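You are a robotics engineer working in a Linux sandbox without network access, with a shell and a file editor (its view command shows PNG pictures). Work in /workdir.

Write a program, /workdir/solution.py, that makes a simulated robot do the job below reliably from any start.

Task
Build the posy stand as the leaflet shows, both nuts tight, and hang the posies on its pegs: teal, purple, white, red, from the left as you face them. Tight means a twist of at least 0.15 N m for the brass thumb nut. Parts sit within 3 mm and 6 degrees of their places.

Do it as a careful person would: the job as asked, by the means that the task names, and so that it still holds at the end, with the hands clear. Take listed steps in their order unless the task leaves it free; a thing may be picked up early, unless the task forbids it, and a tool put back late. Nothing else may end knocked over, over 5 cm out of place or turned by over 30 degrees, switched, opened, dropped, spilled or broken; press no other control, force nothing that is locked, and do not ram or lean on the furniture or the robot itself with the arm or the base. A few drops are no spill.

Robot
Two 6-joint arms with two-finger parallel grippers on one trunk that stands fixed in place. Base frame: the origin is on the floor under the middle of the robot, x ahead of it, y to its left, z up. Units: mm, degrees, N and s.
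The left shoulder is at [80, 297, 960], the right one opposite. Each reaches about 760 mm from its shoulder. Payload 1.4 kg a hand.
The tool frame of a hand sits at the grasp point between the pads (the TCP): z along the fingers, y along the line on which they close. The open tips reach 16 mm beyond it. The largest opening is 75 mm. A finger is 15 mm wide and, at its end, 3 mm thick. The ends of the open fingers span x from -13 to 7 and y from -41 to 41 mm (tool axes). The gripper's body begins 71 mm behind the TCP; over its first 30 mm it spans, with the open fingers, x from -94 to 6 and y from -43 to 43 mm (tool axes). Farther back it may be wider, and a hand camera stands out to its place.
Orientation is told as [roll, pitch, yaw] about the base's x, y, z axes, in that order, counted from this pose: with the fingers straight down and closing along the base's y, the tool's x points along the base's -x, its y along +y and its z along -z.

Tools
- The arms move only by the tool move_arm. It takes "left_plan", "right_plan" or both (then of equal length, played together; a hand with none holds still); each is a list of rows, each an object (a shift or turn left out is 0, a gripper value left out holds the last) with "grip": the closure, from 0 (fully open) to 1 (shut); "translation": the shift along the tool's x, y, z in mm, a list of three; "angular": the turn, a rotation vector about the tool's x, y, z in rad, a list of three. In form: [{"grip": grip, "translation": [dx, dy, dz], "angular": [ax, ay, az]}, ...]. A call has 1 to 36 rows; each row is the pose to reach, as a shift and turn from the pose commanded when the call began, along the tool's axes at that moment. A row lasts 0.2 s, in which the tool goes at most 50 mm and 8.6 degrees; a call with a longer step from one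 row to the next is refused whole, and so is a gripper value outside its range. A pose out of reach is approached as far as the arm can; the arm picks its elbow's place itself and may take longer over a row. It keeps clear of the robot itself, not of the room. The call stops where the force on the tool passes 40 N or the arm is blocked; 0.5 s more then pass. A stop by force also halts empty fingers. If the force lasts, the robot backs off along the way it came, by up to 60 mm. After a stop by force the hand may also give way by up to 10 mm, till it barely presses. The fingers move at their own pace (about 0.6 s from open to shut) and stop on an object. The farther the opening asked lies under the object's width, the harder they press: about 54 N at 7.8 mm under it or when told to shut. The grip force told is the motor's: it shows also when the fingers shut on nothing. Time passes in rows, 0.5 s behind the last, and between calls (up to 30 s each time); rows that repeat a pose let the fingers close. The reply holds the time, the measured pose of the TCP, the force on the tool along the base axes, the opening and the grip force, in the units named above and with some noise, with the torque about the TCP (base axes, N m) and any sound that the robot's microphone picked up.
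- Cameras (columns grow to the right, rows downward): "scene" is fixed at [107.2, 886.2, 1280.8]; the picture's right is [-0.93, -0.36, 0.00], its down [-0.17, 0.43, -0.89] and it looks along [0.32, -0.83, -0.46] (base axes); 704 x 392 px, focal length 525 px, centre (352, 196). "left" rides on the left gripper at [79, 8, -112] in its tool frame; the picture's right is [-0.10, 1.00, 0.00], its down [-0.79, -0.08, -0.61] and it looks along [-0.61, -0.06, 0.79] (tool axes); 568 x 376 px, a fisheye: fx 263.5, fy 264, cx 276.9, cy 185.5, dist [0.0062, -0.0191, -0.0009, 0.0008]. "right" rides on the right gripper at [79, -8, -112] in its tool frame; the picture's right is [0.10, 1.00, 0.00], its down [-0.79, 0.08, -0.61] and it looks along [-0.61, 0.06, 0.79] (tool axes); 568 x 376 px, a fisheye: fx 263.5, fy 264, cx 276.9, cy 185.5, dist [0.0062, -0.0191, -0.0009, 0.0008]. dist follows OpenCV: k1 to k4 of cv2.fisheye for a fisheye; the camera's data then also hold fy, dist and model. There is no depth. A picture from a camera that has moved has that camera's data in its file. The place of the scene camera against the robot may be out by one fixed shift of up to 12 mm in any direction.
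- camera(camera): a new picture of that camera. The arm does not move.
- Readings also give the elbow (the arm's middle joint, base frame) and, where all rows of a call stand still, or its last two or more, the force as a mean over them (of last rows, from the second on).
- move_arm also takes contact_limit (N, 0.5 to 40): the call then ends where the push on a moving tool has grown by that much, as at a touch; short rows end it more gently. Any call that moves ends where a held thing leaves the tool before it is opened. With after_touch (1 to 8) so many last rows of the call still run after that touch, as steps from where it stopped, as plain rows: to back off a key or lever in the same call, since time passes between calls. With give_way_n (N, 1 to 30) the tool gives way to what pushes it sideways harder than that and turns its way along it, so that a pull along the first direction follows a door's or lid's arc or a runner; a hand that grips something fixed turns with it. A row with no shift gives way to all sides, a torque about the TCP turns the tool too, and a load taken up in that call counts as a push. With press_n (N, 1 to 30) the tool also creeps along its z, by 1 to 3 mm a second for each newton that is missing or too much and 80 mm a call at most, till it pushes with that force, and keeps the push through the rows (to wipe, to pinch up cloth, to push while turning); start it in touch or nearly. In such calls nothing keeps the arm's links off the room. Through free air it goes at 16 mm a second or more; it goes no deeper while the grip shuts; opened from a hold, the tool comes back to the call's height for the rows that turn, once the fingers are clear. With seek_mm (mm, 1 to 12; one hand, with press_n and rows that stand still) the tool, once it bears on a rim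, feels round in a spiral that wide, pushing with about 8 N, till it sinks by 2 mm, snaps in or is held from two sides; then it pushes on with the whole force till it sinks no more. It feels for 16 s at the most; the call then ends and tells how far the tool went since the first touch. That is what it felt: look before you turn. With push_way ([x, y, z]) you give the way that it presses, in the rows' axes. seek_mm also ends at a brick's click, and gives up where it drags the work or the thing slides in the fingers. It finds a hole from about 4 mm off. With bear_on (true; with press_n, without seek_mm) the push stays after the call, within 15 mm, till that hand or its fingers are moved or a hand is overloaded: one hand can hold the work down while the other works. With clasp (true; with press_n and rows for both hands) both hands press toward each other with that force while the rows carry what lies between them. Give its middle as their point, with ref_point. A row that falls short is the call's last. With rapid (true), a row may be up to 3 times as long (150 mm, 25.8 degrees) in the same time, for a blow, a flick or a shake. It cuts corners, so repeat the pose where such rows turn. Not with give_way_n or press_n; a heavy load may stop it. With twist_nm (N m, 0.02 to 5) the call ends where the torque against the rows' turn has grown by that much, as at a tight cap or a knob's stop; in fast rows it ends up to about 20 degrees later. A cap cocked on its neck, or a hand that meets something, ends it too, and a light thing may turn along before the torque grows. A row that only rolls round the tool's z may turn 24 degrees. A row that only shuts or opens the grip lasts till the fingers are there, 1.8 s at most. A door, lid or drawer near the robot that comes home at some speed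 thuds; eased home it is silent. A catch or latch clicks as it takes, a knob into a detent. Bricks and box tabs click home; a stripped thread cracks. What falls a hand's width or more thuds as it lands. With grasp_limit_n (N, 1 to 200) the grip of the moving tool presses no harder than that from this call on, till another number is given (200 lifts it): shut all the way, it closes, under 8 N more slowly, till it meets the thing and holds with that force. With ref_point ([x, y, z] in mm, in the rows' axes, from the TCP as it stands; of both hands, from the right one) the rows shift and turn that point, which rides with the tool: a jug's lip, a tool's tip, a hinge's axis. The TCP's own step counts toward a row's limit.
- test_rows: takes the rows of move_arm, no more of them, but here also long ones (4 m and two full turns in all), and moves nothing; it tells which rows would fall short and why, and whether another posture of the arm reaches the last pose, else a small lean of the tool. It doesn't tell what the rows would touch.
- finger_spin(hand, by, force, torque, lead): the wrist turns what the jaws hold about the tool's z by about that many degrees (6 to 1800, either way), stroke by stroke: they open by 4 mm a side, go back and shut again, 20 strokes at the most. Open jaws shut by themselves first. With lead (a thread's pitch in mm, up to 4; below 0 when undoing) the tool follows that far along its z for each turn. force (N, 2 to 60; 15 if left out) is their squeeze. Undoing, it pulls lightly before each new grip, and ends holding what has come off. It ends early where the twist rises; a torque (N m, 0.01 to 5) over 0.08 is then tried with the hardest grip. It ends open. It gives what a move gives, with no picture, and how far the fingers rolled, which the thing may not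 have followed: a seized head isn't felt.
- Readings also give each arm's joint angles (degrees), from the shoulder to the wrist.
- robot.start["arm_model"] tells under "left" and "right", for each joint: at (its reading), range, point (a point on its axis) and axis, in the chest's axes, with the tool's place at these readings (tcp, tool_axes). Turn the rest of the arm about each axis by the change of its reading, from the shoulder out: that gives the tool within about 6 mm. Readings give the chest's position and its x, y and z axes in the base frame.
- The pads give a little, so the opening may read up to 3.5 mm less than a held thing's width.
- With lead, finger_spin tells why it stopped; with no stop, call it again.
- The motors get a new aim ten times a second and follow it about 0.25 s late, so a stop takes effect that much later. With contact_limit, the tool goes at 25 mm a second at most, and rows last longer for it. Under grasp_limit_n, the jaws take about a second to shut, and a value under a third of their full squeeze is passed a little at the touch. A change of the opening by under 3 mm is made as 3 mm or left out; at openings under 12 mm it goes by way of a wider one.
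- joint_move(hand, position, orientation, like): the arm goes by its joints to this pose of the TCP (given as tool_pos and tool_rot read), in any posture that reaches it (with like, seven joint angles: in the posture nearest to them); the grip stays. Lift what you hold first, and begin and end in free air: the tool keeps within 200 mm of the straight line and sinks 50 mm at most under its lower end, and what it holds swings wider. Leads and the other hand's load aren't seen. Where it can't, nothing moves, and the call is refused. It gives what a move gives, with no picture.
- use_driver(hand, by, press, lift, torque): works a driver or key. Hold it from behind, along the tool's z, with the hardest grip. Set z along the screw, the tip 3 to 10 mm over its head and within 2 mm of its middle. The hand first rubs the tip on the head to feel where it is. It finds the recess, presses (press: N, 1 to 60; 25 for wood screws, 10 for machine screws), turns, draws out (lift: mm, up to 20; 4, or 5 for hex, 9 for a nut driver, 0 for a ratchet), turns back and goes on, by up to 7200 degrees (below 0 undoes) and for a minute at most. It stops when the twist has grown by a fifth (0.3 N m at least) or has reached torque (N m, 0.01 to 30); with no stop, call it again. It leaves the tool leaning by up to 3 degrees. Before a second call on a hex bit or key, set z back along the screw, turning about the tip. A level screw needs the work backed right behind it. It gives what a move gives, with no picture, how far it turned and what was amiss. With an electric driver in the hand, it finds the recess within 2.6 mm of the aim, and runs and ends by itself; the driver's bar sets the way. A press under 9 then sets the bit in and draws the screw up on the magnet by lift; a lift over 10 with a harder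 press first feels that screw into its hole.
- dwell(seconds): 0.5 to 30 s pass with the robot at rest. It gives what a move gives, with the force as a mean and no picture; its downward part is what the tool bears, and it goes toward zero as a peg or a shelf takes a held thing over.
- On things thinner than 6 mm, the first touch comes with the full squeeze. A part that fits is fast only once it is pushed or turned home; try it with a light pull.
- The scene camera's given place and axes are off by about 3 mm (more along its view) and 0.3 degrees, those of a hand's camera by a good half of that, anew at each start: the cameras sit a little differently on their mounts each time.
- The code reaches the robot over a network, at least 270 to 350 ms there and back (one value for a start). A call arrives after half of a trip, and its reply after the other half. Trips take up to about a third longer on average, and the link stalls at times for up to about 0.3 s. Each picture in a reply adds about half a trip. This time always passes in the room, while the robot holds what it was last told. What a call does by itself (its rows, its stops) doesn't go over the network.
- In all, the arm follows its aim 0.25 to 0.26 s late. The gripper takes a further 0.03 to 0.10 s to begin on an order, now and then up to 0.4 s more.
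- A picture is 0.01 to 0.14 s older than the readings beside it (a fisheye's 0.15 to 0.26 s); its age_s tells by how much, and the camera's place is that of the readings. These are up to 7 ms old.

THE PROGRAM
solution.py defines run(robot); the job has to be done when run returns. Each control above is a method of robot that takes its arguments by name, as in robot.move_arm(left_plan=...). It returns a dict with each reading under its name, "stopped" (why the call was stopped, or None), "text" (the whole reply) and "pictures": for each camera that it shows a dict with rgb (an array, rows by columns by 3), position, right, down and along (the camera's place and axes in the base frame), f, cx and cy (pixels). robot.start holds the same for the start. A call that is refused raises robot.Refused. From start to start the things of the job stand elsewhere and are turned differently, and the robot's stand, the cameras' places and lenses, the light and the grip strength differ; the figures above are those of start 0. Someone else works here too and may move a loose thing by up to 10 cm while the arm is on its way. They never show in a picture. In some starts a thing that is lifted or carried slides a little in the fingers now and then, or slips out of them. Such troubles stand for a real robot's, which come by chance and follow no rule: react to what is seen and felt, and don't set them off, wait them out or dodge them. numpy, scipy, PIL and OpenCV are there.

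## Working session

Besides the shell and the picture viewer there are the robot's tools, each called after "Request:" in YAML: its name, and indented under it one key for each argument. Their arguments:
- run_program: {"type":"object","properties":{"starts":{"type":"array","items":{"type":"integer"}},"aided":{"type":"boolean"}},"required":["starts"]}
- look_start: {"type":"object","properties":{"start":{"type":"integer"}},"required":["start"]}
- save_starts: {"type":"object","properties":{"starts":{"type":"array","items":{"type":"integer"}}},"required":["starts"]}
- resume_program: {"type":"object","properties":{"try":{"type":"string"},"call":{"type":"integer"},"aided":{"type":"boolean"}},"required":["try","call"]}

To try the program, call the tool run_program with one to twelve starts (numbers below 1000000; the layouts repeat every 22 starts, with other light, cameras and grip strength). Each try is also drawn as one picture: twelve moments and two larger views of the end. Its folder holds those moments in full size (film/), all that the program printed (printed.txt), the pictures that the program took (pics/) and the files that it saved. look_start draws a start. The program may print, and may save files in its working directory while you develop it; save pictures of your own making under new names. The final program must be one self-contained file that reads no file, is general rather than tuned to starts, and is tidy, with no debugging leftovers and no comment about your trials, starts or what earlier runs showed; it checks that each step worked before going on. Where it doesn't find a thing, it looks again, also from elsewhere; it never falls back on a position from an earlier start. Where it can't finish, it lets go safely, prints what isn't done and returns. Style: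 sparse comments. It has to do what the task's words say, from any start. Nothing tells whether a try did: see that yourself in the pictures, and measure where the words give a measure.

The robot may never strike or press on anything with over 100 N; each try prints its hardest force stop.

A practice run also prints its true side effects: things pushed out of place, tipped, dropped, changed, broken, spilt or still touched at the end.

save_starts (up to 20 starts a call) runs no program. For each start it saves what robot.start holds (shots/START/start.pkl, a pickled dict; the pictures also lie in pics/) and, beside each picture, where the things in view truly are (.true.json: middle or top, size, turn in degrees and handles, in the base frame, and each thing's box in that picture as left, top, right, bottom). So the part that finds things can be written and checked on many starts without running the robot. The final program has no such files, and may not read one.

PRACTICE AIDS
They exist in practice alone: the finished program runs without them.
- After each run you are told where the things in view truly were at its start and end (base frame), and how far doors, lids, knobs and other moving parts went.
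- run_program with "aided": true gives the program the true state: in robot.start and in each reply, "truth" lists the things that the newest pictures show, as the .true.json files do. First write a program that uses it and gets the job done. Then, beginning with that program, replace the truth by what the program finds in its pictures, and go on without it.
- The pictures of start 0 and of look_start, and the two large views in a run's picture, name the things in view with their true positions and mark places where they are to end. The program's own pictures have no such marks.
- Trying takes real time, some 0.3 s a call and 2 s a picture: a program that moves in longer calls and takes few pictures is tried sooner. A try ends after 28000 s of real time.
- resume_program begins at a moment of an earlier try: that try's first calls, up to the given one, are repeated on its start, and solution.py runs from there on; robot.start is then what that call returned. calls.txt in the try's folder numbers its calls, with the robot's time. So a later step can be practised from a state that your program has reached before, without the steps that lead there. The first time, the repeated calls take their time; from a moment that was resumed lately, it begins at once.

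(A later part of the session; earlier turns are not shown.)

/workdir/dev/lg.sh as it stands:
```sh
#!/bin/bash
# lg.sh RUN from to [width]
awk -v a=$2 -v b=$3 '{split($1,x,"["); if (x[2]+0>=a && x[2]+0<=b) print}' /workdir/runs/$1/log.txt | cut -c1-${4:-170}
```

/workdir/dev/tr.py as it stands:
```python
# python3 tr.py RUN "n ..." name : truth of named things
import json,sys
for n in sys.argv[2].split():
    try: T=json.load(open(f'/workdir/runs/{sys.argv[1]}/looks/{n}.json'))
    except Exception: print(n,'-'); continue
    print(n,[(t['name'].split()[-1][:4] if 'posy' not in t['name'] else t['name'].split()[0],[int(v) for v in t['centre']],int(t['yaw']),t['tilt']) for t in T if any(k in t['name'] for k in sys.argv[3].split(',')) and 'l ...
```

```bash
cd /workdir/dev; ./lg.sh 034_start203 290 302 | grep -v "> "; ./lg.sh 034_start203 455 468 | grep -v "> ";  ./lg.sh 034_start203 575 625 | grep -v "> "; python3 tr.py 034_start203 "$(ls ../runs/034_start203/looks | grep json | tr -d '.json' | sort -n | awk '$1>188 && $1<626 && NR%3==0' | tr '\n' ' ')" nut,base | sed "s/('nut', \[2[^)]*)//" | cut -c1-200
```

```text
[291 938]   play right 37 [ 474.5 -143.   986.2   -0.   -30.1   85.5] lag [ 0.1  -0.11  0.28 -0.19 -0.12 -0.09] F [-2.2, -1.1, -0.9] T 0.0 w 39.9
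[292 941]   play right 2 [ 474.5 -142.7  985.7   -0.   -30.1   85.7] lag [ 0.07 -0.17  0.28 -0.21 -0.15  0.09] F [0.2, -0.8, -0.1] T 0.0 w 23.1
[293 948]   play right 32 [ 468.8 -130.6  985.2    0.1  -30.   -42.1] lag [ 0.13  0.21 -0.42  0.32 -0.15  0.4 ] F [-0.8, -1.4, -1.1] T 0.05 w 23.1
[294 950]   play right 2 [ 468.4 -130.6  985.5    0.2  -29.8  -42.5] lag [ 0.14  0.19 -0.29  0.05 -0.22 -0.01] F [-1.6, -0.6, -0.5] T -0.02 w 40.3
[296 959]   play right 37 [ 473.7 -143.4  984.3    0.2  -30.    85.5] lag [ 0.11 -0.07 -0.09 -0.12 -0.1   0.03] F [0.1, 0.1, 0.2] T 0.0 w 40.3
[297 961]   play right 2 [ 473.6 -143.6  984.3    0.2  -29.9   85.4] lag [ 0.09 -0.03 -0.14 -0.1   0.01 -0.08] F [-0.3, -1.3, -1.0] T -0.01 w 23.1
[298 969] STOPPED stopped in row 29 (right hand): the held thing left the tool; the commanded pose is now the measured one
[298 969]   play right 32 [ 461.3 -128.2  983.2   -0.6  -28.3  -38.3] lag [0. 0. 0. 0. 0. 0.] F [-0.7, 0.6, 0.3] T 0.01 w 0.0
[299 970]   play right 2 [ 460.2 -128.8  984.3   -0.8  -28.3  -38.3] lag [-0.04 -0.04  0.32 -0.61  0.14 -0.19] F [-1.1, -0.8, -0.1] T 0.01 w 45.2
[300 973]   play right 11 [ 467.2 -129.5 1018.5    1.2  -30.2  -42.1] lag [-0.01  1.   -1.55  1.3   0.16  0.24] F [0.3, -0.8, -1.1] T 0.01 w 45.2
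[300 973] SETBACK in tighten : stopped in row 29 (right hand): the held thing left the tool; the commanded pose is now the measured one
[301 975]   play right 2 [ 467.2 -129.4 1018.7    1.1  -30.3  -42.3] lag [-0.07  0.75 -1.09  0.87  0.35 -0.1 ] F [-0.5, -1.5, -0.7] T 0.01 w 0.0
[302 979]   play right 13 [ 431.   -21.2 1013.    -3.1  -63.6  -18.6] lag [ 0.05 -0.36 -0.03  0.54  0.48 -0.06] F [0.7, 0.8, -0.3] T 0.0 w 0.0
[455 1524]   play right 2 [ 466.  -130.8  984.4   -0.2  -29.7  -41.7] lag [-0.    0.27 -0.19  0.37  0.27  0.43] F [-0.3, 0.7, -0.9] T 0.06 w 39.9
[457 1533]   play right 37 [ 471.9 -143.9  984.5   -0.2  -30.1   85.9] lag [ 0.03  0.28 -0.18  0.48  0.52 -0.01] F [-3.6, -0.9, -2.0] T -0.01 w 39.9
[458 1536]   play right 2 [ 471.6 -143.6  984.    -0.2  -30.1   85.9] lag [-0.02  0.38 -0.44  0.68  0.53 -0.06] F [-1.6, 0.5, 0.5] T 0.04 w 22.8
[459 1543]   play right 32 [ 465.9 -130.9  984.3    0.1  -29.5  -41.3] lag [ 0.16  0.43 -0.34  0.7  -0.16  1.06] F [0.8, 0.1, 0.1] T 0.17 w 23.1
[460 1544]   play right 2 [ 466.1 -131.4  984.5    0.   -29.8  -42. ] lag [ 0.07  0.3  -0.14  0.36  0.35  0.24] F [-0.6, -1.3, -0.3] T 0.0 w 39.9
[462 1554]   play right 37 [ 472.6 -144.4  983.8   -0.1  -29.9   85.6] lag [ 0.05  0.05  0.09  0.4   0.72 -0.24] F [-0.1, 0.5, 0.3] T 0.02 w 39.9
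[463 1556]   play right 2 [ 472.1 -143.7  984.2   -0.1  -30.1   85.8] lag [ 0.02  0.15 -0.    0.4   0.5  -0.08] F [-0.7, -0.3, -0.8] T -0.02 w 22.8
[464 1561] STOPPED stopped in row 18 (right hand): the held thing left the tool; the commanded pose is now the measured one
[464 1561]   play right 32 [ 459.5 -140.7  981.9   -0.2  -28.7    9.4] lag [0. 0. 0. 0. 0. 0.] F [1.3, 1.2, 0.8] T -0.07 w 0.0
[465 1562]   play right 2 [ 459.  -140.9  981.4   -0.2  -28.6    9.4] lag [ 0.01  0.03 -0.13 -0.   -0.03 -0.  ] F [0.7, 0.4, -0.5] T -0.01 w 44.9
[466 1569]   play right 30 [ 463.  -128.9 1010.3   -0.2  -29.1  -41.8] lag [ 0.12  0.26 -0.09  0.14 -0.11  0.4 ] F [-1.0, -0.6, 0.0] T 0.04 w 44.9
[466 1569] SETBACK in tighten : stopped in row 18 (right hand): the held thing left the tool; the commanded pose is now the measured one
[467 1575]   play right 24 [ 269.6 -388.3 1009.2    0.5   -9.5  -19.7] lag [ 0.   -0.32  0.19 -0.03  0.09  0.15] F [-1.3, 0.3, -0.5] T -0.01 w 44.9
[468 1576]   play left 2 [ 269.9  392.  1008.5    0.4  -10.4   20.4] lag [-0.22  0.08 -0.26  0.4  -0.3   0.14] F [-0.4, -0.4, 0.0] T 0.02 w 0.0
[575 1974]   play right 10 [ 471.7 -145.5  983.1   -0.2  -29.9   85.9] lag [-0.02  0.25 -0.44  0.83  0.17  0.28] F [-0.6, 0.0, 0.0] T -0.04 w 39.9
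[576 1976]   play right 2 [ 471.4 -145.8  984.5   -0.1  -29.9   85.7] lag [ 0.01  0.24 -0.1   0.48  0.15  0.14] F [-1.5, 0.7, -0.4] T -0.01 w 23.1
[577 1982] STOPPED stopped in row 18 (right hand): the held thing left the tool; the commanded pose is now the measured one
[577 1982]   play right 32 [ 456.6 -140.7  981.8   -0.4  -27.9    6.9] lag [0. 0. 0. 0. 0. 0.] F [0.2, -0.6, -0.5] T -0.01 w 0.0
[578 1983]   play right 2 [ 458.6 -140.5  982.5   -0.3  -28.4    6.9] lag [ 0.07  0.04 -0.04  0.52  0.    0.13] F [0.9, -0.8, -0.3] T 0.01 w 44.9
[579 1990]   play right 29 [ 467.5 -134.7 1012.9    0.   -30.9  -42.2] lag [0.03 0.07 0.13 0.58 0.26 0.11] F [-0.5, -0.8, -1.4] T 0.05 w 44.9
[579 1990] SETBACK in tighten : stopped in row 18 (right hand): the held thing left the tool; the commanded pose is now the measured one
[580 1992]   play right 2 [ 468.4 -135.1 1012.9    0.2  -30.9  -42.4] lag [0.16 0.07 0.13 0.75 0.2  0.13] F [0.4, -0.7, 0.0] T 0.01 w 0.0
[581 1997]   play right 21 [ 412.   -59.1 1001.     0.1  -58.2  -16.8] lag [ 0.24 -0.3   0.08  0.35  0.1  -0.22] F [1.0, 1.5, 0.8] T -0.03 w 0.0
[582 1997] look right rail+0.87/0.44 post+0.94/0.63 post+0.95/0.91 nut+0.90/0.85 0.2s
[582 1997] STEP tighten nut 1
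[583 1999]   play right 2 [412.7 -59.6 999.8  -0.  -58.5 -16.3] lag [ 0.23 -0.08 -0.62  1.43  0.06  0.55] F [0.9, -0.1, 0.5] T -0.01 w 39.9
[584 2004]   play right 17 [ 466.7 -132.  1011.4    0.1  -30.3  -42.4] lag [-0.12  0.26  0.02  0.5   0.4   0.  ] F [-0.4, -0.5, -1.1] T -0.01 w 39.9
[585 2004] look right rail+0.88/0.57 post+0.90/0.77 teal+0.98/0.97 red+0.89/0.85 nut+0.93/0.90 0.4s
[587 2014]   play right 37 [ 473.8 -145.9  997.6    0.   -30.    85.2] lag [ 0.06  0.22 -0.46  0.85  0.1  -0.2 ] F [0.8, 0.9, -0.7] T -0.02 w 39.9
[588 2014] look right base+0.94/0.72 rail+0.67/0.49 post+1.00/1.00 nut+0.95/0.92 nut+0.94/0.94 0.3s
[589 2018]   play right 12 [ 472.3 -144.8  984.9    0.2  -29.9   85.1] lag [-0.01 -0.1   0.33  0.29  0.16 -0.33] F [1.6, 0.9, 0.5] T 0.02 w 39.9
[590 2020]   play right 2 [ 471.7 -144.2  986.3    0.   -30.    85.5] lag [-0.08  0.11  0.31  0.2   0.09 -0.07] F [-2.0, -0.6, 0.1] T 0.05 w 23.1
[591 2028]   play right 32 [ 467.2 -132.3  984.8   -0.2  -29.9  -41.1] lag [ 0.11  0.59 -0.68  1.31 -0.25  1.5 ] F [-0.6, 0.0, -0.9] T 0.16 w 23.1
[592 2029]   play right 2 [ 467.5 -132.5  984.7   -0.1  -29.7  -42.1] lag [ 0.18  0.18 -0.01  0.58 -0.21  0.48] F [-1.3, -0.4, -0.9] T 0.01 w 39.9
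[594 2038]   play right 37 [ 473.4 -144.8  984.2   -0.2  -30.    85.5] lag [ 0.03 -0.05  0.23  0.59  0.17 -0.18] F [1.7, 0.5, 0.6] T 0.03 w 39.9
[595 2041]   play right 2 [ 473.  -144.3  984.5   -0.2  -30.    85.6] lag [-0.04 -0.01  0.25  0.53  0.17 -0.15] F [3.8, 0.2, 2.4] T 0.01 w 23.1
[596 2046] STOPPED stopped in row 18 (right hand): the held thing left the tool; the commanded pose is now the measured one
[596 2046]   play right 32 [ 456.5 -139.9  980.7   -0.2  -27.8    6.9] lag [0. 0. 0. 0. 0. 0.] F [0.1, 0.1, 0.6] T 0.03 w 0.0
[597 2048]   play right 2 [ 458.6 -139.9  981.4   -0.2  -28.2    6.9] lag [ 0.06 -0.09  0.17  0.32  0.08  0.11] F [1.1, 0.2, 0.6] T -0.02 w 44.9
[598 2054]   play right 29 [ 467.3 -132.9 1012.8   -0.1  -30.1  -42. ] lag [ 0.14 -0.3   0.86  0.08 -0.08  0.46] F [-1.3, -0.9, -1.8] T 0.04 w 44.9
[598 2054] SETBACK in tighten : stopped in row 18 (right hand): the held thing left the tool; the commanded pose is now the measured one
[599 2056]   play right 2 [ 467.8 -132.9 1012.    -0.1  -30.2  -42.4] lag [ 0.12 -0.53  1.02 -0.05  0.08  0.  ] F [0.2, 0.0, -0.2] T 0.02 w 0.0
[600 2063]   play right 29 [425.2  -8.1 995.  -17.2 -71.9   4.4] lag [ 0.27 -0.41  0.24  0.63  0.08  0.62] F [1.1, 1.1, -0.7] T 0.02 w 0.0
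[601 2063] look right rail+0.88/0.58 post+0.93/0.39 post+0.99/0.99 nut+0.76/0.65 0.2s
[601 2063] STEP tighten nut 1
[602 2065]   play right 2 [425.7  -8.9 994.6 -16.4 -71.9   3.4] lag [ 0.29 -0.48  0.38  0.35  0.07  0.21] F [0.9, 0.7, 0.9] T -0.02 w 39.9
[603 2072]   play right 26 [ 466.5 -132.3 1010.2   -0.1  -30.   -42.2] lag [ 0.08 -0.    0.3   0.26  0.15  0.06] F [-0.4, -1.0, -0.8] T -0.01 w 39.9
[604 2072] look right rail+0.88/0.65 post+0.95/0.86 teal+0.93/0.90 red+0.95/0.92 nut+0.94/0.91 0.4s
[606 2082]   play right 37 [ 473.7 -145.   999.5    0.   -30.    85.6] lag [-0.04 -0.02  0.41  0.12  0.09 -0.1 ] F [0.1, -0.4, -1.0] T -0.05 w 39.9
[607 2082] look right base+0.97/0.94 rail+0.67/0.50 post+1.00/1.00 nut+0.96/0.92 nut+0.94/0.94 0.3s
[608 2086]   play right 12 [ 472.4 -145.9  983.1    0.2  -29.8   85.5] lag [ 0.06 -0.02 -0.07  0.41  0.3  -0.01] F [3.8, 0.2, 0.9] T -0.02 w 39.9
[609 2089]   play right 10 [ 472.8 -145.8  982.9    0.3  -29.9   85.2] lag [ 0.1  -0.05 -0.11  0.51  0.27 -0.28] F [0.5, 0.0, 0.5] T -0.02 w 39.9
[610 2091]   play right 2 [ 471.3 -144.5  983.9    0.2  -30.    85.7] lag [-0.07  0.24 -0.36  0.45  0.16  0.02] F [4.4, 0.2, 0.9] T 0.05 w 23.1
[611 2099]   play right 32 [ 465.9 -131.   984.5   -0.4  -29.2  -40.7] lag [ 0.1   0.38 -0.35  0.65 -0.76  1.51] F [-1.1, -1.5, -0.9] T 0.23 w 22.8
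[612 2100]   play right 2 [ 466.7 -130.6  984.4    0.3  -29.2  -41.9] lag [ 0.13  0.49 -0.55  0.88 -0.74  0.57] F [-0.4, -0.2, 0.9] T 0.02 w 39.9
[613 2100] look right rail+0.83/0.52 post+0.94/0.81 teal+1.00/1.00 red+1.00/1.00 nut+0.96/0.92 0.2s
[615 2110]   play right 37 [ 473.  -145.4  983.6    0.   -30.    85.7] lag [ 0.06 -0.11  0.12  0.34  0.16  0.06] F [1.4, 0.6, 0.4] T 0.01 w 39.9
[616 2110] look right base+0.95/0.90 rail+0.60/0.40 post+0.94/0.78 nut+0.96/0.92 nut+0.94/0.94 0.2s
[617 2114]   play right 10 [ 472.7 -145.2  983.3    0.1  -30.1   85.3] lag [ 0.23 -0.14 -0.03  0.59  0.05 -0.16] F [-0.9, 0.7, -0.7] T -0.01 w 39.9
[618 2115]   play right 2 [ 471.9 -144.8  984.2    0.3  -30.    85.3] lag [ 0.12 -0.14  0.19  0.27  0.12 -0.21] F [-1.2, 1.4, -0.4] T 0.03 w 22.8
[619 2118]   play right 7 [ 471.1 -143.6  983.7    0.1  -30.2   78.7] lag [ 0.17 -0.55  0.68 -0.31 -0.37  1.18] F [0.5, 0.2, 0.6] T 0.13 w 22.4
[620 2120]   play right 6 [ 470.  -143.6  983.7    0.5  -30.3   70.7] lag [ 0.26 -0.33  0.3   0.14 -0.46  0.22] F [-0.6, -0.9, -0.6] T -0.02 w 21.4
[621 2122]   play right 6 [ 469.1 -143.3  983.9   -0.2  -30.2   65.9] lag [ 0.22 -0.38  0.46 -0.28 -0.69  2.19] F [2.3, -0.2, 0.8] T 0.31 w 21.1
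[622 2124]   play right 6 [ 468.4 -143.1  984.    -0.5  -30.    60.6] lag [ 0.26 -0.57  0.8  -0.77 -1.11  3.85] F [3.7, -1.2, 2.4] T 0.68 w 21.4
[623 2125]   play right 2 [ 467.1 -143.3  983.3    0.6  -29.6   57.2] lag [ 0.19 -0.54  0.68 -0.62 -0.37  0.76] F [-0.2, -0.3, 0.0] T 0.04 w 44.2
[624 2127]   play right 6 [ 465.9 -144.1 1008.2    0.5  -29.7   57. ] lag [ 0.09  0.5  -0.88  1.04  0.25 -0.34] F [-0.5, 0.5, -0.7] T -0.02 w 44.2
[625 2127] look right base+0.71/0.60 rail+0.87/0.74 post+0.71/0.54 post+0.90/0.76 nut+0.95/0.93 nut+1.00/1.00 0.3s
[625 2127] STEP start_nut nut -1
210 [('base', [463, -5, 753], -85, 0), , ('nut', [474, -139, 975], -152, 0)]
231 [('base', [463, -5, 753], -85, 0), , ('nut', [474, -139, 974], -176, 0)]
264 [('base', [463, -5, 753], -85, 0), , ('nut', [474, -139, 972], 145, 0)]
285 [('base', [463, -5, 753], -85, 0), , ('nut', [474, -139, 971], 123, 0)]
309 [('base', [463, -5, 753], -85, 0), , ('nut', [474, -139, 970], -163, 0)]
343 [('base', [463, -5, 753], -85, 0), , ('nut', [474, -139, 970], -167, 0)]
354 [('base', [463, -5, 753], -85, 0), , ('nut', [474, -139, 970], -167, 0)]
383 [('base', [462, -5, 753], -86, 0), , ('nut', [471, -140, 970], -171, 0)]
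409 [('base', [462, -5, 753], -86, 0), , ('nut', [472, -140, 970], -173, 0)]
430 [('base', [462, -5, 753], -86, 0), , ('nut', [471, -140, 970], -174, 0)]
448 [('base', [462, -5, 753], -86, 0), , ('nut', [472, -140, 970], -174, 0)]
475 [('base', [462, -5, 753], -86, 0), , ('nut', [471, -140, 970], -175, 0)]
506 [('base', [462, -5, 753], -86, 0), , ('nut', [471, -140, 970], -177, 0)]
517 [('base', [462, -5, 753], -86, 0), , ('nut', [471, -140, 970], -177, 0)]
548 [('base', [462, -5, 753], -86, 0), , ('nut', [471, -140, 970], -177, 0)]
562 [('base', [462, -5, 753], -86, 0), , ('nut', [471, -140, 970], -178, 0)]
588 [('base', [462, -5, 753], -86, 0), , ('nut', [472, -140, 970], -178, 0)]
607 [('base', [462, -5, 753], -86, 0), , ('nut', [472, -140, 970], -179, 0)]
625 [('base', [462, -5, 753], -86, 0), , ('nut', [471, -140, 970], 177, 0)]
```

```bash
cd /workdir/dev; ls; wc -l src/*; cat src/h_job.py
```

```text
__pycache__
a.log
b.log
ba0.py
ba1.py
ba2.py
build.py
cal_006_start1.pkl
cal_006_start19.pkl
cal_006_start4.pkl
cal_006_start9.pkl
cam.py
dv.py
e1.py
e2.py
edit.py
fake.py
fit0.py
fit1.py
frozen
geo.py
harness.py
kin.py
kin2.py
kin3.py
kin4.py
launch.sh
lay.py
lg.sh
looks.py
m1.py
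m2.py
m3.py
m4.py
m5.py
m6.py
m7.py
m8.py
posy.py
q1.py
q2.py
q3.py
q4.py
rb.py
sheet.py
src
src_029
t1.py
t10.py
t11.py
t12.py
t13.py
t2.py
t3.py
t4.py
t5.py
t6.py
t7.py
t8.py
t9.py
top.py
tr.py
      0 src/__pycache__
    178 src/a_geometry.py
    154 src/b_shapes.py
    190 src/c_vision.py
    179 src/d_filter.py
    186 src/e_search.py
    249 src/f_motion.py
    284 src/g_handling.py
    499 src/h_job.py
   1919 total


# The job

SIDE_HOLD = holds(POST, [88], [0], [21])[0]
SKEWS = np.array([0, -8, 8, -16, 16, -24, 24])
TWIST = 0.32
PLAY = {POST: scatter(0.3, 0.45), RAIL: scatter((1.5, 1.5, 0.3), (1, 0.1, 0.4)), NUT: scatter((0.3, 0.3, 0.8), 1),
        POSY: twists(shift(RING)) * scatter((1, 1, 4), (12, 4, 2))}


def socket(side, quarter=0):
    return shift(side * SPAN, 0, BASE_TOP - TENON) @ spin(Z, 90 * np.asarray(quarter)) @ spin(Y, -90)


def hook(peg, out=0.0, rise=0.0, skew=0.0):
    """Where a posy hangs in the rail's frame, drawn out along its peg and lifted."""
    ring = peg * X + (PEG_ROOT + PEG_TIP) / 2 + out * unit(PEG_TIP - PEG_ROOT) + (rise - RING_RADIUS + RING_WIRE + 2) * Z
    return pose(p=ring) @ spin(Z, 90 + skew) @ spin(Y, -90) @ shift(-RING)


def awkwardness(T):
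    """How far a place of the stand is from those where both arms work well; up to 1 will do."""
    x, y = T[..., 0, 3], T[..., 1, 3]
    return np.max([np.abs(x - 425) / 35, np.abs(y - 75) / 85, np.abs(wrap(yaw_of(T) + 90 - 0.1 * y)) / 10], 0)


class Job(Handler):

    def __init__(self, robot):
        super().__init__(robot)
        self.planted, self.started, self.tight, self.complete = {}, {}, set(), False

    def watch(self, arm, target, tools, elevation=35, skip=(), distance=(150, 230)):
        """Brings the other hand's camera to see the target from the side while this arm is at these poses."""
        other, tools = self.world.other(arm), np.array(tools)
        own = unit((carry(tools[-1], place(arm.camera.offset)) - target) * (1, 1, 0))

        def prefer(v):
            return -1.2 * np.abs(unit(v * (1, 1, 0)) @ own) ** 2 - np.abs(np.arcsin(v[:, 2]) / DEG - elevation) / 50

        T = self.viewpoint(other, target, prefer, distance, self.reach(arm, tools), skip)
        if T is None:
            return ()
        self.grip(other, 0)
        self.travel(other, T)
        return (other,)

    def align(self, arm, target, point, watchers, within):
        """Settles a point of the held part where target() puts it, until the cameras agree."""
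        part = arm.held
        for _ in range(3):
            self.settle(arm, target() @ inv(part.offset), within, carry(part.offset, point), 2)
            seen = self.sees(part, arm, *watchers) or self.check_hold(arm, *watchers)
            if seen and norm((carry(target(), point) - carry(part.pose, point))[:2]) < 1.3 * within:
                return

    def carry_to(self, arm, T, mm=5.0, press=0.0, shake=1.0):
        """Moves the held part straight to T, pressing down if it meets something."""
        self.line(arm, T @ inv(arm.held.offset), mm, (carry(T, arm.held.kind.middle), -press * Z), shake)

    def unsettle(self, share=1.0):
        """Allows for a touch having shifted the base, or what sits on it within its play."""
        world = self.world
        world.base.loosen(share * scatter((0.7, 0.7, 0), (0, 0, 0.3)))
        for part in world.posts + [world.rail]:
            if part.parent is world.base:
                part.reset(world.base, part.local, PLAY[part.kind])

    def insert(self, arm, above, point, watchers, within=1.0, press=0.0):
        """Lowers the held part until it enters; above(h) is its pose with that point h over the entry."""
        part = arm.held
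        self.unsettle()
        self.check_hold(arm, *watchers)
        for attempt in range(12):
            aside = pose(p=carry(spin(Z, 137.5 * attempt), 0.65 * np.sqrt(max(attempt - 1, 0)) * X))
            self.align(arm, lambda: aside @ above(4.5), point, watchers, within)
            self.carry_to(arm, aside @ above(-8), 3, press)
            self.check_hold(arm, *watchers)
            if (carry(part.pose, point) - carry(above(0), point))[2] < -4:
                return
            self.carry_to(arm, aside @ above(7), shake=0)
            self.unsettle()
            self.sees(part, arm, *watchers)
        raise Setback("the %s won't go into its place" % part.name)

    def press_home(self, arm, seat, watchers):
        part = arm.held
        for press, allowed in ((1, 1.5), (2, 1.5), (4, 2), (4, 2.5)):
            self.carry_to(arm, seat(), 4, press)
            self.check_hold(arm, *watchers)
            if (carry(part.pose, part.kind.cloud) - carry(seat(), part.kind.cloud))[:, 2].mean() < allowed:
                return self.line(arm, arm.pose, shake=1.0)
        raise Setback("the %s sticks on its way home" % part.name)

    def mount(self, arm, parent, local, opening):
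        """Lets go of the held part at its place on the stand."""
        part = arm.held
        self.let_go(arm, opening)
        part.reset(parent, local, PLAY[part.kind])

    def expect(self, arm, *parts):
        """Makes sure that fitted parts are in their places, looking from elsewhere if need be."""
        unseen = set(parts)
        if arm:
            unseen -= {p for p, seen in self.look(arm)[1].items() if seen}
        for part in parts:
            for attempt in range(5):
                if part in unseen:
                    self.unsettle(3 * attempt)
                    seen = self.inspect(carry(part.pose, part.kind.middle), lambda v: self.rng.random(len(v)) - v[:, 0],
                                        (170, 300), [part, self.world.rail])
                    unseen -= {p for p in seen if seen[p]}
            if part in unseen:
                part.lose(fallen=True)
                raise Setback("the %s isn't in its place" % part.name)

    def post_costs(self, arm, G, side, post):
        """What it takes to set a post into a socket with this hold, for each of its four turns."""
        tools = raised(self.world.base.pose @ socket(side, range(4)) @ G, (0, 25, 55))
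        return [cost + (cost < np.inf and self.tightness(arm, T, 40, self.obstacles(arm, [post]), 5))
                for cost, T in zip(strain(arm, tools), tools)]

    def post_options(self, post, side):
        return [(min(self.post_costs(arm, G, side, post)) + G[0, 3] / 200 - G[0, 2], arm, G)
                for arm in self.world.arms for G in holds(POST, (62, 76, 90), [0], (11, 16, 21, 26))]

    def plant_post(self, post, side):
        base = self.world.base
        arm = self.fetch(post, self.post_options(post, side))
        seat = socket(side, np.argmin(self.post_costs(arm, inv(post.offset), side, post)))

        def above(height):
            return shift(z=TENON + height) @ base.pose @ seat

        tools = np.array([above(35), above(-TENON), above(5)]) @ inv(post.offset)
        self.make_way(arm, tools)
        self.travel(arm, tools[0])
        with self.close_work(arm):
            watchers = self.watch(arm, carry(base.pose, (side * SPAN, 0, 45)), tools, skip=[post, base])
            self.insert(arm, above, (0, 0, 0), watchers)
            self.press_home(arm, lambda: above(-TENON), watchers)
        self.mount(arm, base, seat, 45)
        self.planted[side] = post
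        self.line(arm, arm.pose @ shift(z=-50))
        self.expect(arm, post)

    def slides(self):
        """Ways for the base to a good place, within the ground and past as few parts as can be."""
        base, rng, count = self.world.base, self.rng, 1500
        y = rng.uniform(10, 140, count)
        goals = np.c_[rng.uniform(405, 445, count), y]
        turn = wrap(0.1 * y - 90 + rng.uniform(-5, 5, count) - yaw_of(base.pose))
        turn -= 360 * np.sign(turn) * (np.abs(turn) > 130) * rng.integers(2, size=count)
        bulge = rng.normal(0, 1, (count, 1, 2)) * (15 + np.abs(turn) / 4)[:, None, None]
        s = np.linspace(0, 1, 31)[:, None]
        xy = place(base.pose)[:2] * (1 - s) + goals[:, None] * s + bulge * np.sin(np.pi * s)
        turns = spin(Z, yaw_of(base.pose) + turn[:, None] * s.T)
        extent = carry(turns, corners(BASE.solids[0]))[..., :2].max(-2)
        xy = np.minimum(np.maximum(xy, self.ground[0] + extent), self.ground[1] - extent - 5)
        paths = shift(xy[..., 0], xy[..., 1], TABLE) @ turns
        costs = awkwardness(paths[:, -1]) + np.abs(turn) / 200 + norm(np.diff(xy, axis=1), axis=-1).sum(1) / 300
        for part in self.lying_parts():
            points = carry(part.pose, np.unique(part.kind.cloud * (1, 1, 0), axis=0))
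            gaps = box_distance(carry(inv(paths[:, 2::2]), points)[..., :2], BASE.solids[0][:, :2])
            costs += 1.5 * (gaps.min((1, 2)) < 14)
        return paths[np.argsort(costs)]

    def lying_parts(self):
        return [p for p in self.world.parts if p.parent is None and p.kind is not BASE]

    def grabs(self, path):
        """Splits a way of the base into stretches (arm, side, seat, poses), each dragged in one hold."""
        choices, stretches, at = [], [], 0
        for arm, side, quarter in product(self.world.arms, (-1, 1), range(4)):
            tools = (path @ socket(side, quarter) @ SIDE_HOLD)[:, None] @ shift(z=np.array([0, -55]))
            choices.append((arm, side, socket(side, quarter), tools, np.r_[arm.room(tools).min(1), 0]))
        while at < len(path) - 1:
            best, most = None, at + 0.5
            for arm, side, seat, tools, room in choices:
                end = at - 1
                while room[end + 1] > 5 and self.tightness(
                        arm, tools[end + 1], 50, self.walls_and([(path[end + 1], FRAME[side < 0])]), 12) < np.inf:
                    end += 1
                if end > at and end + min(room[at:end + 1].min(), 20) / 21 > most:
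                    best, most = (arm, side, seat, path[at:end + 1]), end + min(room[at:end + 1].min(), 20) / 21
            if not best:
                return None
            stretches.append(best)
            at = int(most)
        return stretches

    def walls_and(self, things):
        return [(np.eye(4), wall) for wall in self.walls] + things

    def bring_base(self):
        """Clears a way and slides the base, by its posts, to where the arms can finish the stand."""
        rail = self.world.rail
        for path in self.slides()[:200:8]:
            stretches = self.grabs(path)
            self.goal, self.reserved = path[-1], [(T, BASE.solids[0] + [[-4], [4]]) for T in path[::2]]
            try:
                if stretches and self.plan(rail, self.options(rail, path[-1])):
                    break
            except Setback:
                continue
        else:
            raise Setback("no way to bring the base within reach")
        for part in self.lying_parts():
            if self.in_the_way(part, self.reserved) or self.gets_hemmed_in(part):
                self.make_ready(part, self.options(part, self.goal))
        for i, (arm, side, seat, poses) in enumerate(stretches):
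            self.drag(arm, self.planted[side], seat, poses)
        self.goal, self.reserved = None, []

    def gets_hemmed_in(self, part):
        """Whether a hand can get at this part with ease now, but not once the stand is in its place."""
        def easy(obstacles):
            return any(self.tightness(arm, T, part.kind.width + 9, obstacles, 3) < 1.8 for arm in self.world.arms
                       for T in raised(part.pose @ any_holds(part.kind)[1], (0, 20, HOVER)) if strain(arm, T) < 0.7)

        later = self.obstacles(None, [part, self.world.base] + self.world.posts) + self.coming(part)
        return not easy(later) and easy(self.obstacles(None, [part]))

    def drag(self, arm, post, seat, path):
        base = self.world.base
        post.reset(base, seat, PLAY[POST])
        self.park(self.world.other(arm))
        self.grip(arm, 50)
        self.travel(arm, post.pose @ SIDE_HOLD @ shift(z=-55))
        self.look(arm)
        self.settle(arm, post.pose @ SIDE_HOLD @ shift(z=-35), 1.5, tries=2)
        self.settle(arm, post.pose @ SIDE_HOLD, 1.2, tries=2)
        self.grip(arm, 0)
        hold = inv(base.pose) @ arm.pose
        self.curve(arm, path @ hold, 7, 2, (place(path[-1] @ hold), -0.5 * Z))
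        self.line(arm, lying(BASE, arm.pose @ inv(hold)) @ hold, 4, shake=1.0)
        self.grip(arm, 45)
        base.lay(arm.pose @ inv(hold), 4, 2)
        self.line(arm, arm.pose @ shift(z=-55))
        self.look(arm)

    def options(self, part, stand):
        """The holds (cost, arm, hold) in which a part can go onto the stand at this place."""
        if part.kind is RAIL:
            return self.rail_options(stand)
        if part.kind is POSY:
            return self.posy_options(stand, PEGS[COLOURS.index(part.name)])
        return [o for side in (-1, 1) for o in self.nut_options(carry(stand, (side * SPAN, 0, STUD_TOP)))]

    def rail_options(self, stand):
        frame = self.walls_and([(stand, b) for b in FRAME[:2]])
        return [(strain(arm, tools) + self.tightness(arm, tools, 45, frame, 4) + abs(G[0, 3]) / 150 + G[2, 2], arm, G)
                for arm in self.world.arms for G in holds(RAIL, (0, -60, 60), (0, 180), range(-15, -45, -5), 5)
                for tools in [raised(stand @ RAIL_SEAT @ G, (0, 35, 60))] if strain(arm, tools) < np.inf]

    def stud(self, side):
        return carry(self.planted[side].pose, STUD_TIP * X)

    def fit_rail(self):
        base, rail = self.world.base, self.world.rail
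        arm = self.fetch(rail, self.options(rail, base.pose))
        far = max((-1, 1), key=lambda side: norm(self.stud(side) - arm.chain.root))

        def above(side, height, other_height):
            end = self.stud(side) + height * Z
            along = unit(end - self.stud(-side) - other_height * Z) * side
            across = unit(np.cross(Z, along))
            return pose(np.c_[along, across, np.cross(along, across)], end - side * SPAN * along)

        tools = np.array([above(far, 25, 25), above(far, -35, -35), above(far, 0, 8)]) @ inv(rail.offset)
        self.make_way(arm, tools)
        self.travel(arm, tools[0])
        with self.close_work(arm):
            watchers = self.watch(arm, self.stud(far), tools, 15, [rail, self.planted[far]])
            self.insert(arm, lambda h: above(far, h, max(h + 10, 6)), far * SPAN * X, watchers)
            watchers = self.watch(arm, self.stud(-far), tools, 35, [rail, self.planted[-far]]) or watchers
            self.insert(arm, lambda h: above(-far, h, min(h - 6, -9)), -far * SPAN * X, watchers)
            self.press_home(arm, lambda: base.pose @ RAIL_SEAT, watchers)
        self.mount(arm, base, RAIL_SEAT, 42)
        self.line(arm, shift(z=10) @ arm.pose @ shift(z=-40))
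        self.expect(arm, rail)

    def sweep(self, arm, top, G):
        """The headings, in turning order, through which this hold can run a nut down from the stud's top."""
        yaws = np.arctan2(*(top - arm.chain.root)[1::-1]) / DEG + np.arange(100, -101, -4)
        good = arm.room(raised(pose(p=top) @ spin(Z, yaws) @ G, (-14, 10))).min(1) > 5
        middle = len(yaws) // 2
        return yaws[np.r_[np.cumprod(good[middle::-1])[:0:-1], np.cumprod(good[middle:])] > 0]

    def nut_options(self, top, headings=range(0, 360, 10)):
        options = []
        for arm, pitch in product(self.world.arms, range(-15, -41, -5)):
            span = len(self.sweep(arm, top, holds(NUT, [0], [0], [pitch])[0]))
            options += [(3.5 - span / 10 - pitch / 30, arm, G) for G in holds(NUT, [0], headings, [pitch]) if span > 15]
        return options

    def start_nut(self, nut, side):
        """Slips a nut over a stud, down to where the thread begins."""
        post = self.planted[side]
        arm = self.fetch(nut, self.nut_options(self.stud(side)))
        heading = yaw_of(inv(nut.offset) @ spin(Y, 180))
        yaws = self.sweep(arm, self.stud(side), spin(Z, -heading) @ inv(nut.offset))
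        if len(yaws) < 8:
            raise Setback("the nut lies askew in the fingers")

        def above(height):
            return pose(p=self.stud(side) + height * Z) @ spin(Z, np.median(yaws) - heading)

        tools = np.array([above(22), above(0)]) @ inv(nut.offset)
        self.make_way(arm, tools)
        self.travel(arm, tools[0])
        with self.close_work(arm):
            watchers = self.watch(arm, self.stud(side), tools, 10, [post, self.world.rail])
            self.insert(arm, above, (0, 0, 0), watchers, 0.8, 0.5)
            self.line(arm, arm.pose, shake=1.0)
        self.mount(arm, post, shift(STUD_TIP - 7) @ spin(Y, 90), 40)
        self.started[side] = nut
        self.line(arm, shift(z=25) @ arm.pose)
        self.expect(arm, nut)

    def tighten(self, nut, side):
        """Runs a nut down in a light grip, which slips at the seat, and then draws it up."""
        _, arm, G = min(self.nut_options(self.stud(side), [0]), key=lambda o: o[0], default=(0, None, 0))
        if not arm:
            raise DeadEnd("the nut is out of reach")
        yaws = self.sweep(arm, self.stud(side), G)

        def tools(yaw, lift=0):
            return shift(z=lift) @ pose(p=place(nut.pose)) @ spin(Z, yaw) @ G

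        def height():
            return nut.offset[0, 3] - SHOULDER - RAIL_TOP

        def swing_back(lift, looking):
            """Looks from both ends of the stroke fix the nut's place."""
            if looking:
                self.unsettle(2)
                nut.reset(nut.parent, shift(nut.offset[0, 3]) @ spin(Y, 90), PLAY[NUT])
                self.look(arm)
            self.curve(arm, tools(yaws[::-1], lift), 24, 7.5, shake=1.0)
            if looking:
                self.look(arm)
            if norm(place(arm.pose - tools(yaws[0]))) > 1.8:
                self.settle(arm, tools(yaws[0]), 1.5, tries=2)

        self.park(self.world.other(arm))
        self.grip(arm, 40)
        self.travel(arm, tools(yaws[-1], 25))
        with self.close_work(arm):
            swing_back(15, True)
            twists = []
            for stroke in range(int(3600 / np.ptp(yaws))):
                self.pinch(arm, 20)
                self.curve(arm, tools(yaws), 20, 7, (place(nut.pose), -1.0 * Z * (height() > 4.5)))
                twists.append(arm.twist)
                friction = min(np.median(twists), 0.12)
                bound = twists[-1] > friction + 0.1
                nut.local = shift(-np.clip(height(), 0, np.ptp(yaws) / 360)) @ nut.local
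                self.grip(arm, 40)
                swing_back(0, bound or stroke % 3 == 2)
                if (height() < 1.5 if bound else height() < 0.2 and stroke % 3 == 2) and \
                        self.draw_up(arm, tools(yaws[0] - np.arange(8, 65, 7)), friction):
                    break
            else:
                raise Setback("the nut doesn't get tight")
        self.tight.add(nut)
        self.line(arm, shift(z=25) @ arm.pose)
        self.unsettle(6)
        self.expect(arm, nut)

    def pinch(self, arm, force):
        self.grip(arm, 0, force)
        if abs(arm.opening - NUT.width + 1) > 3.5:
            raise Setback("missed the nut on its stud")

    def draw_up(self, arm, tools, friction):
        """Turns in small steps with the hardest grip until the twist is well over what is asked."""
        start = arm.pose
        self.pinch(arm, 200)
        for T in tools:
            self.line(arm, T)
            if arm.twist > friction + TWIST:
                break
        tight = arm.twist > friction + TWIST
        self.grip(arm, 44)
        if not tight:
            self.curve(arm, blend(arm.pose, start, np.linspace(0, 1, 8)), 20, 7, shake=1.0)
        return tight

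    def posy_costs(self, arm, G, stand, peg):
        """What it takes to hang a posy with this hold, for each of the SKEWS."""
        tools = stand @ RAIL_SEAT @ np.stack([hook(peg, out, 6, SKEWS) for out in (0, 30, 60)], 1) @ G
        frame = self.walls_and([(stand, b) for b in FRAME[:2] + [RAIL.solids[0] + place(RAIL_SEAT)]])
        return [cost + abs(skew) / 6 + (cost < np.inf and self.tightness(arm, T, 30, frame, 4))
                for cost, skew, T in zip(strain(arm, tools), SKEWS, tools)]

    def posy_options(self, stand, peg):
        return [(min(self.posy_costs(arm, G, stand, peg)), arm, G)
                for arm in self.world.arms for G in holds(POSY, [19], [0], range(-10, 26, 5))]

    def hang(self, posy, peg):
        base, rail = self.world.base, self.world.rail
        arm = self.fetch(posy, self.posy_options(base.pose, peg))
        skew = SKEWS[np.argmin(self.posy_costs(arm, inv(posy.offset), base.pose, peg))]

        def before(out, rise=6):
            return rail.pose @ hook(peg, out, rise, skew)

        tools = np.array([before(0), before(55), before(30)]) @ inv(posy.offset)
        self.make_way(arm, tools)
        self.travel(arm, tools[1])
        with self.close_work(arm):
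            watchers = self.watch(arm, carry(before(35), RING * X), tools, 25, [posy, rail], (170, 280))
            self.check_hold(arm, *watchers)
            self.align(arm, lambda: before(30), RING * X, watchers, 2.0)
            self.carry_to(arm, before(0), 5)
            self.settle(arm, before(0, 1) @ inv(posy.offset), 1.2, carry(posy.offset, RING * X), 2)
        self.mount(arm, rail, hook(peg), 30)
        self.line(arm, before(55, 1) @ inv(before(0, 1)) @ arm.pose)
        self.expect(arm, posy)

    def loose(self, parts):
        return [p for p in parts if not p.rides_on(self.world.base)]

    def review(self):
        """Looks over all that is fitted."""
        self.expect(None, *[p for p in self.world.parts if p.rides_on(self.world.base)])

    def final_check(self):
        self.review()
        self.complete = True

    def next_step(self):
        """The first step of the leaflet that isn't done yet, with its arguments."""
        world, base = self.world, self.world.base
        self.planted, self.started = ({side: p for side, p in fitted.items() if not self.loose([p])}
                                      for fitted in (self.planted, self.started))
        self.tight &= set(self.started.values())
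        for side in sorted((-1, 1), key=lambda s: carry(base.pose, s * SPAN * X)[1]):
            if side not in self.planted:
                return self.plant_post, min(self.loose(world.posts), key=lambda p: p.pose[0, 3]), side
        if self.loose([world.rail]):
            return (self.bring_base,) if awkwardness(base.pose) > 1.3 else (self.fit_rail,)
        for side in (1, -1):
            if side not in self.started:
                return self.start_nut, min(self.loose(world.nuts), key=lambda p: p.pose[1, 3]), side
            if self.started[side] not in self.tight:
                return self.tighten, self.started[side], side
        for posy, peg in zip(world.posies, PEGS):
            if self.loose([posy]):
                return self.hang, posy, peg
        return (self.final_check,)

    def empty_hands(self):
        for arm in self.world.arms:
            if arm.held:
                self.lay_aside(arm)

    def work(self):
        """Takes step after step; after a setback it first empties the hands and takes stock."""
        for setbacks in range(25):
            try:
                self.empty_hands()
                if self.ground is None:
                    self.survey()
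                self.find(self.world.base)
                self.review()
                while not self.complete:
                    for part in self.world.parts:
                        self.find(part)
                    step, *arguments = self.next_step()
                    step(*arguments)
                return
            except Setback as setback:
                print("Setback:", setback)
                self.goal, self.reserved, self.whim = None, [], min(self.whim + 0.15, 1)
        raise DeadEnd("too many setbacks")

    def withdraw(self):
        for action in [self.empty_hands] * 2 + [partial(self.park, arm) for arm in self.world.arms] * 2:
            with suppress(Setback):
                action()

    def unfinished(self):
        world = self.world
        return (["the %s isn't on the stand" % p.name for p in self.loose(world.parts[1:])]
                + ["a nut isn't tight" for nut in world.nuts if nut not in self.tight])


def run(robot):
    job = Job(robot)
    try:
        job.work()
        print("The stand is built and the posies hang on it.")
    except DeadEnd as reason:
        print("Stopped: %s. Not done: %s." % (reason, "; ".join(job.unfinished()) or "the final check"))
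    finally:
        job.withdraw()wc: src/__pycache__: Is a directory
```

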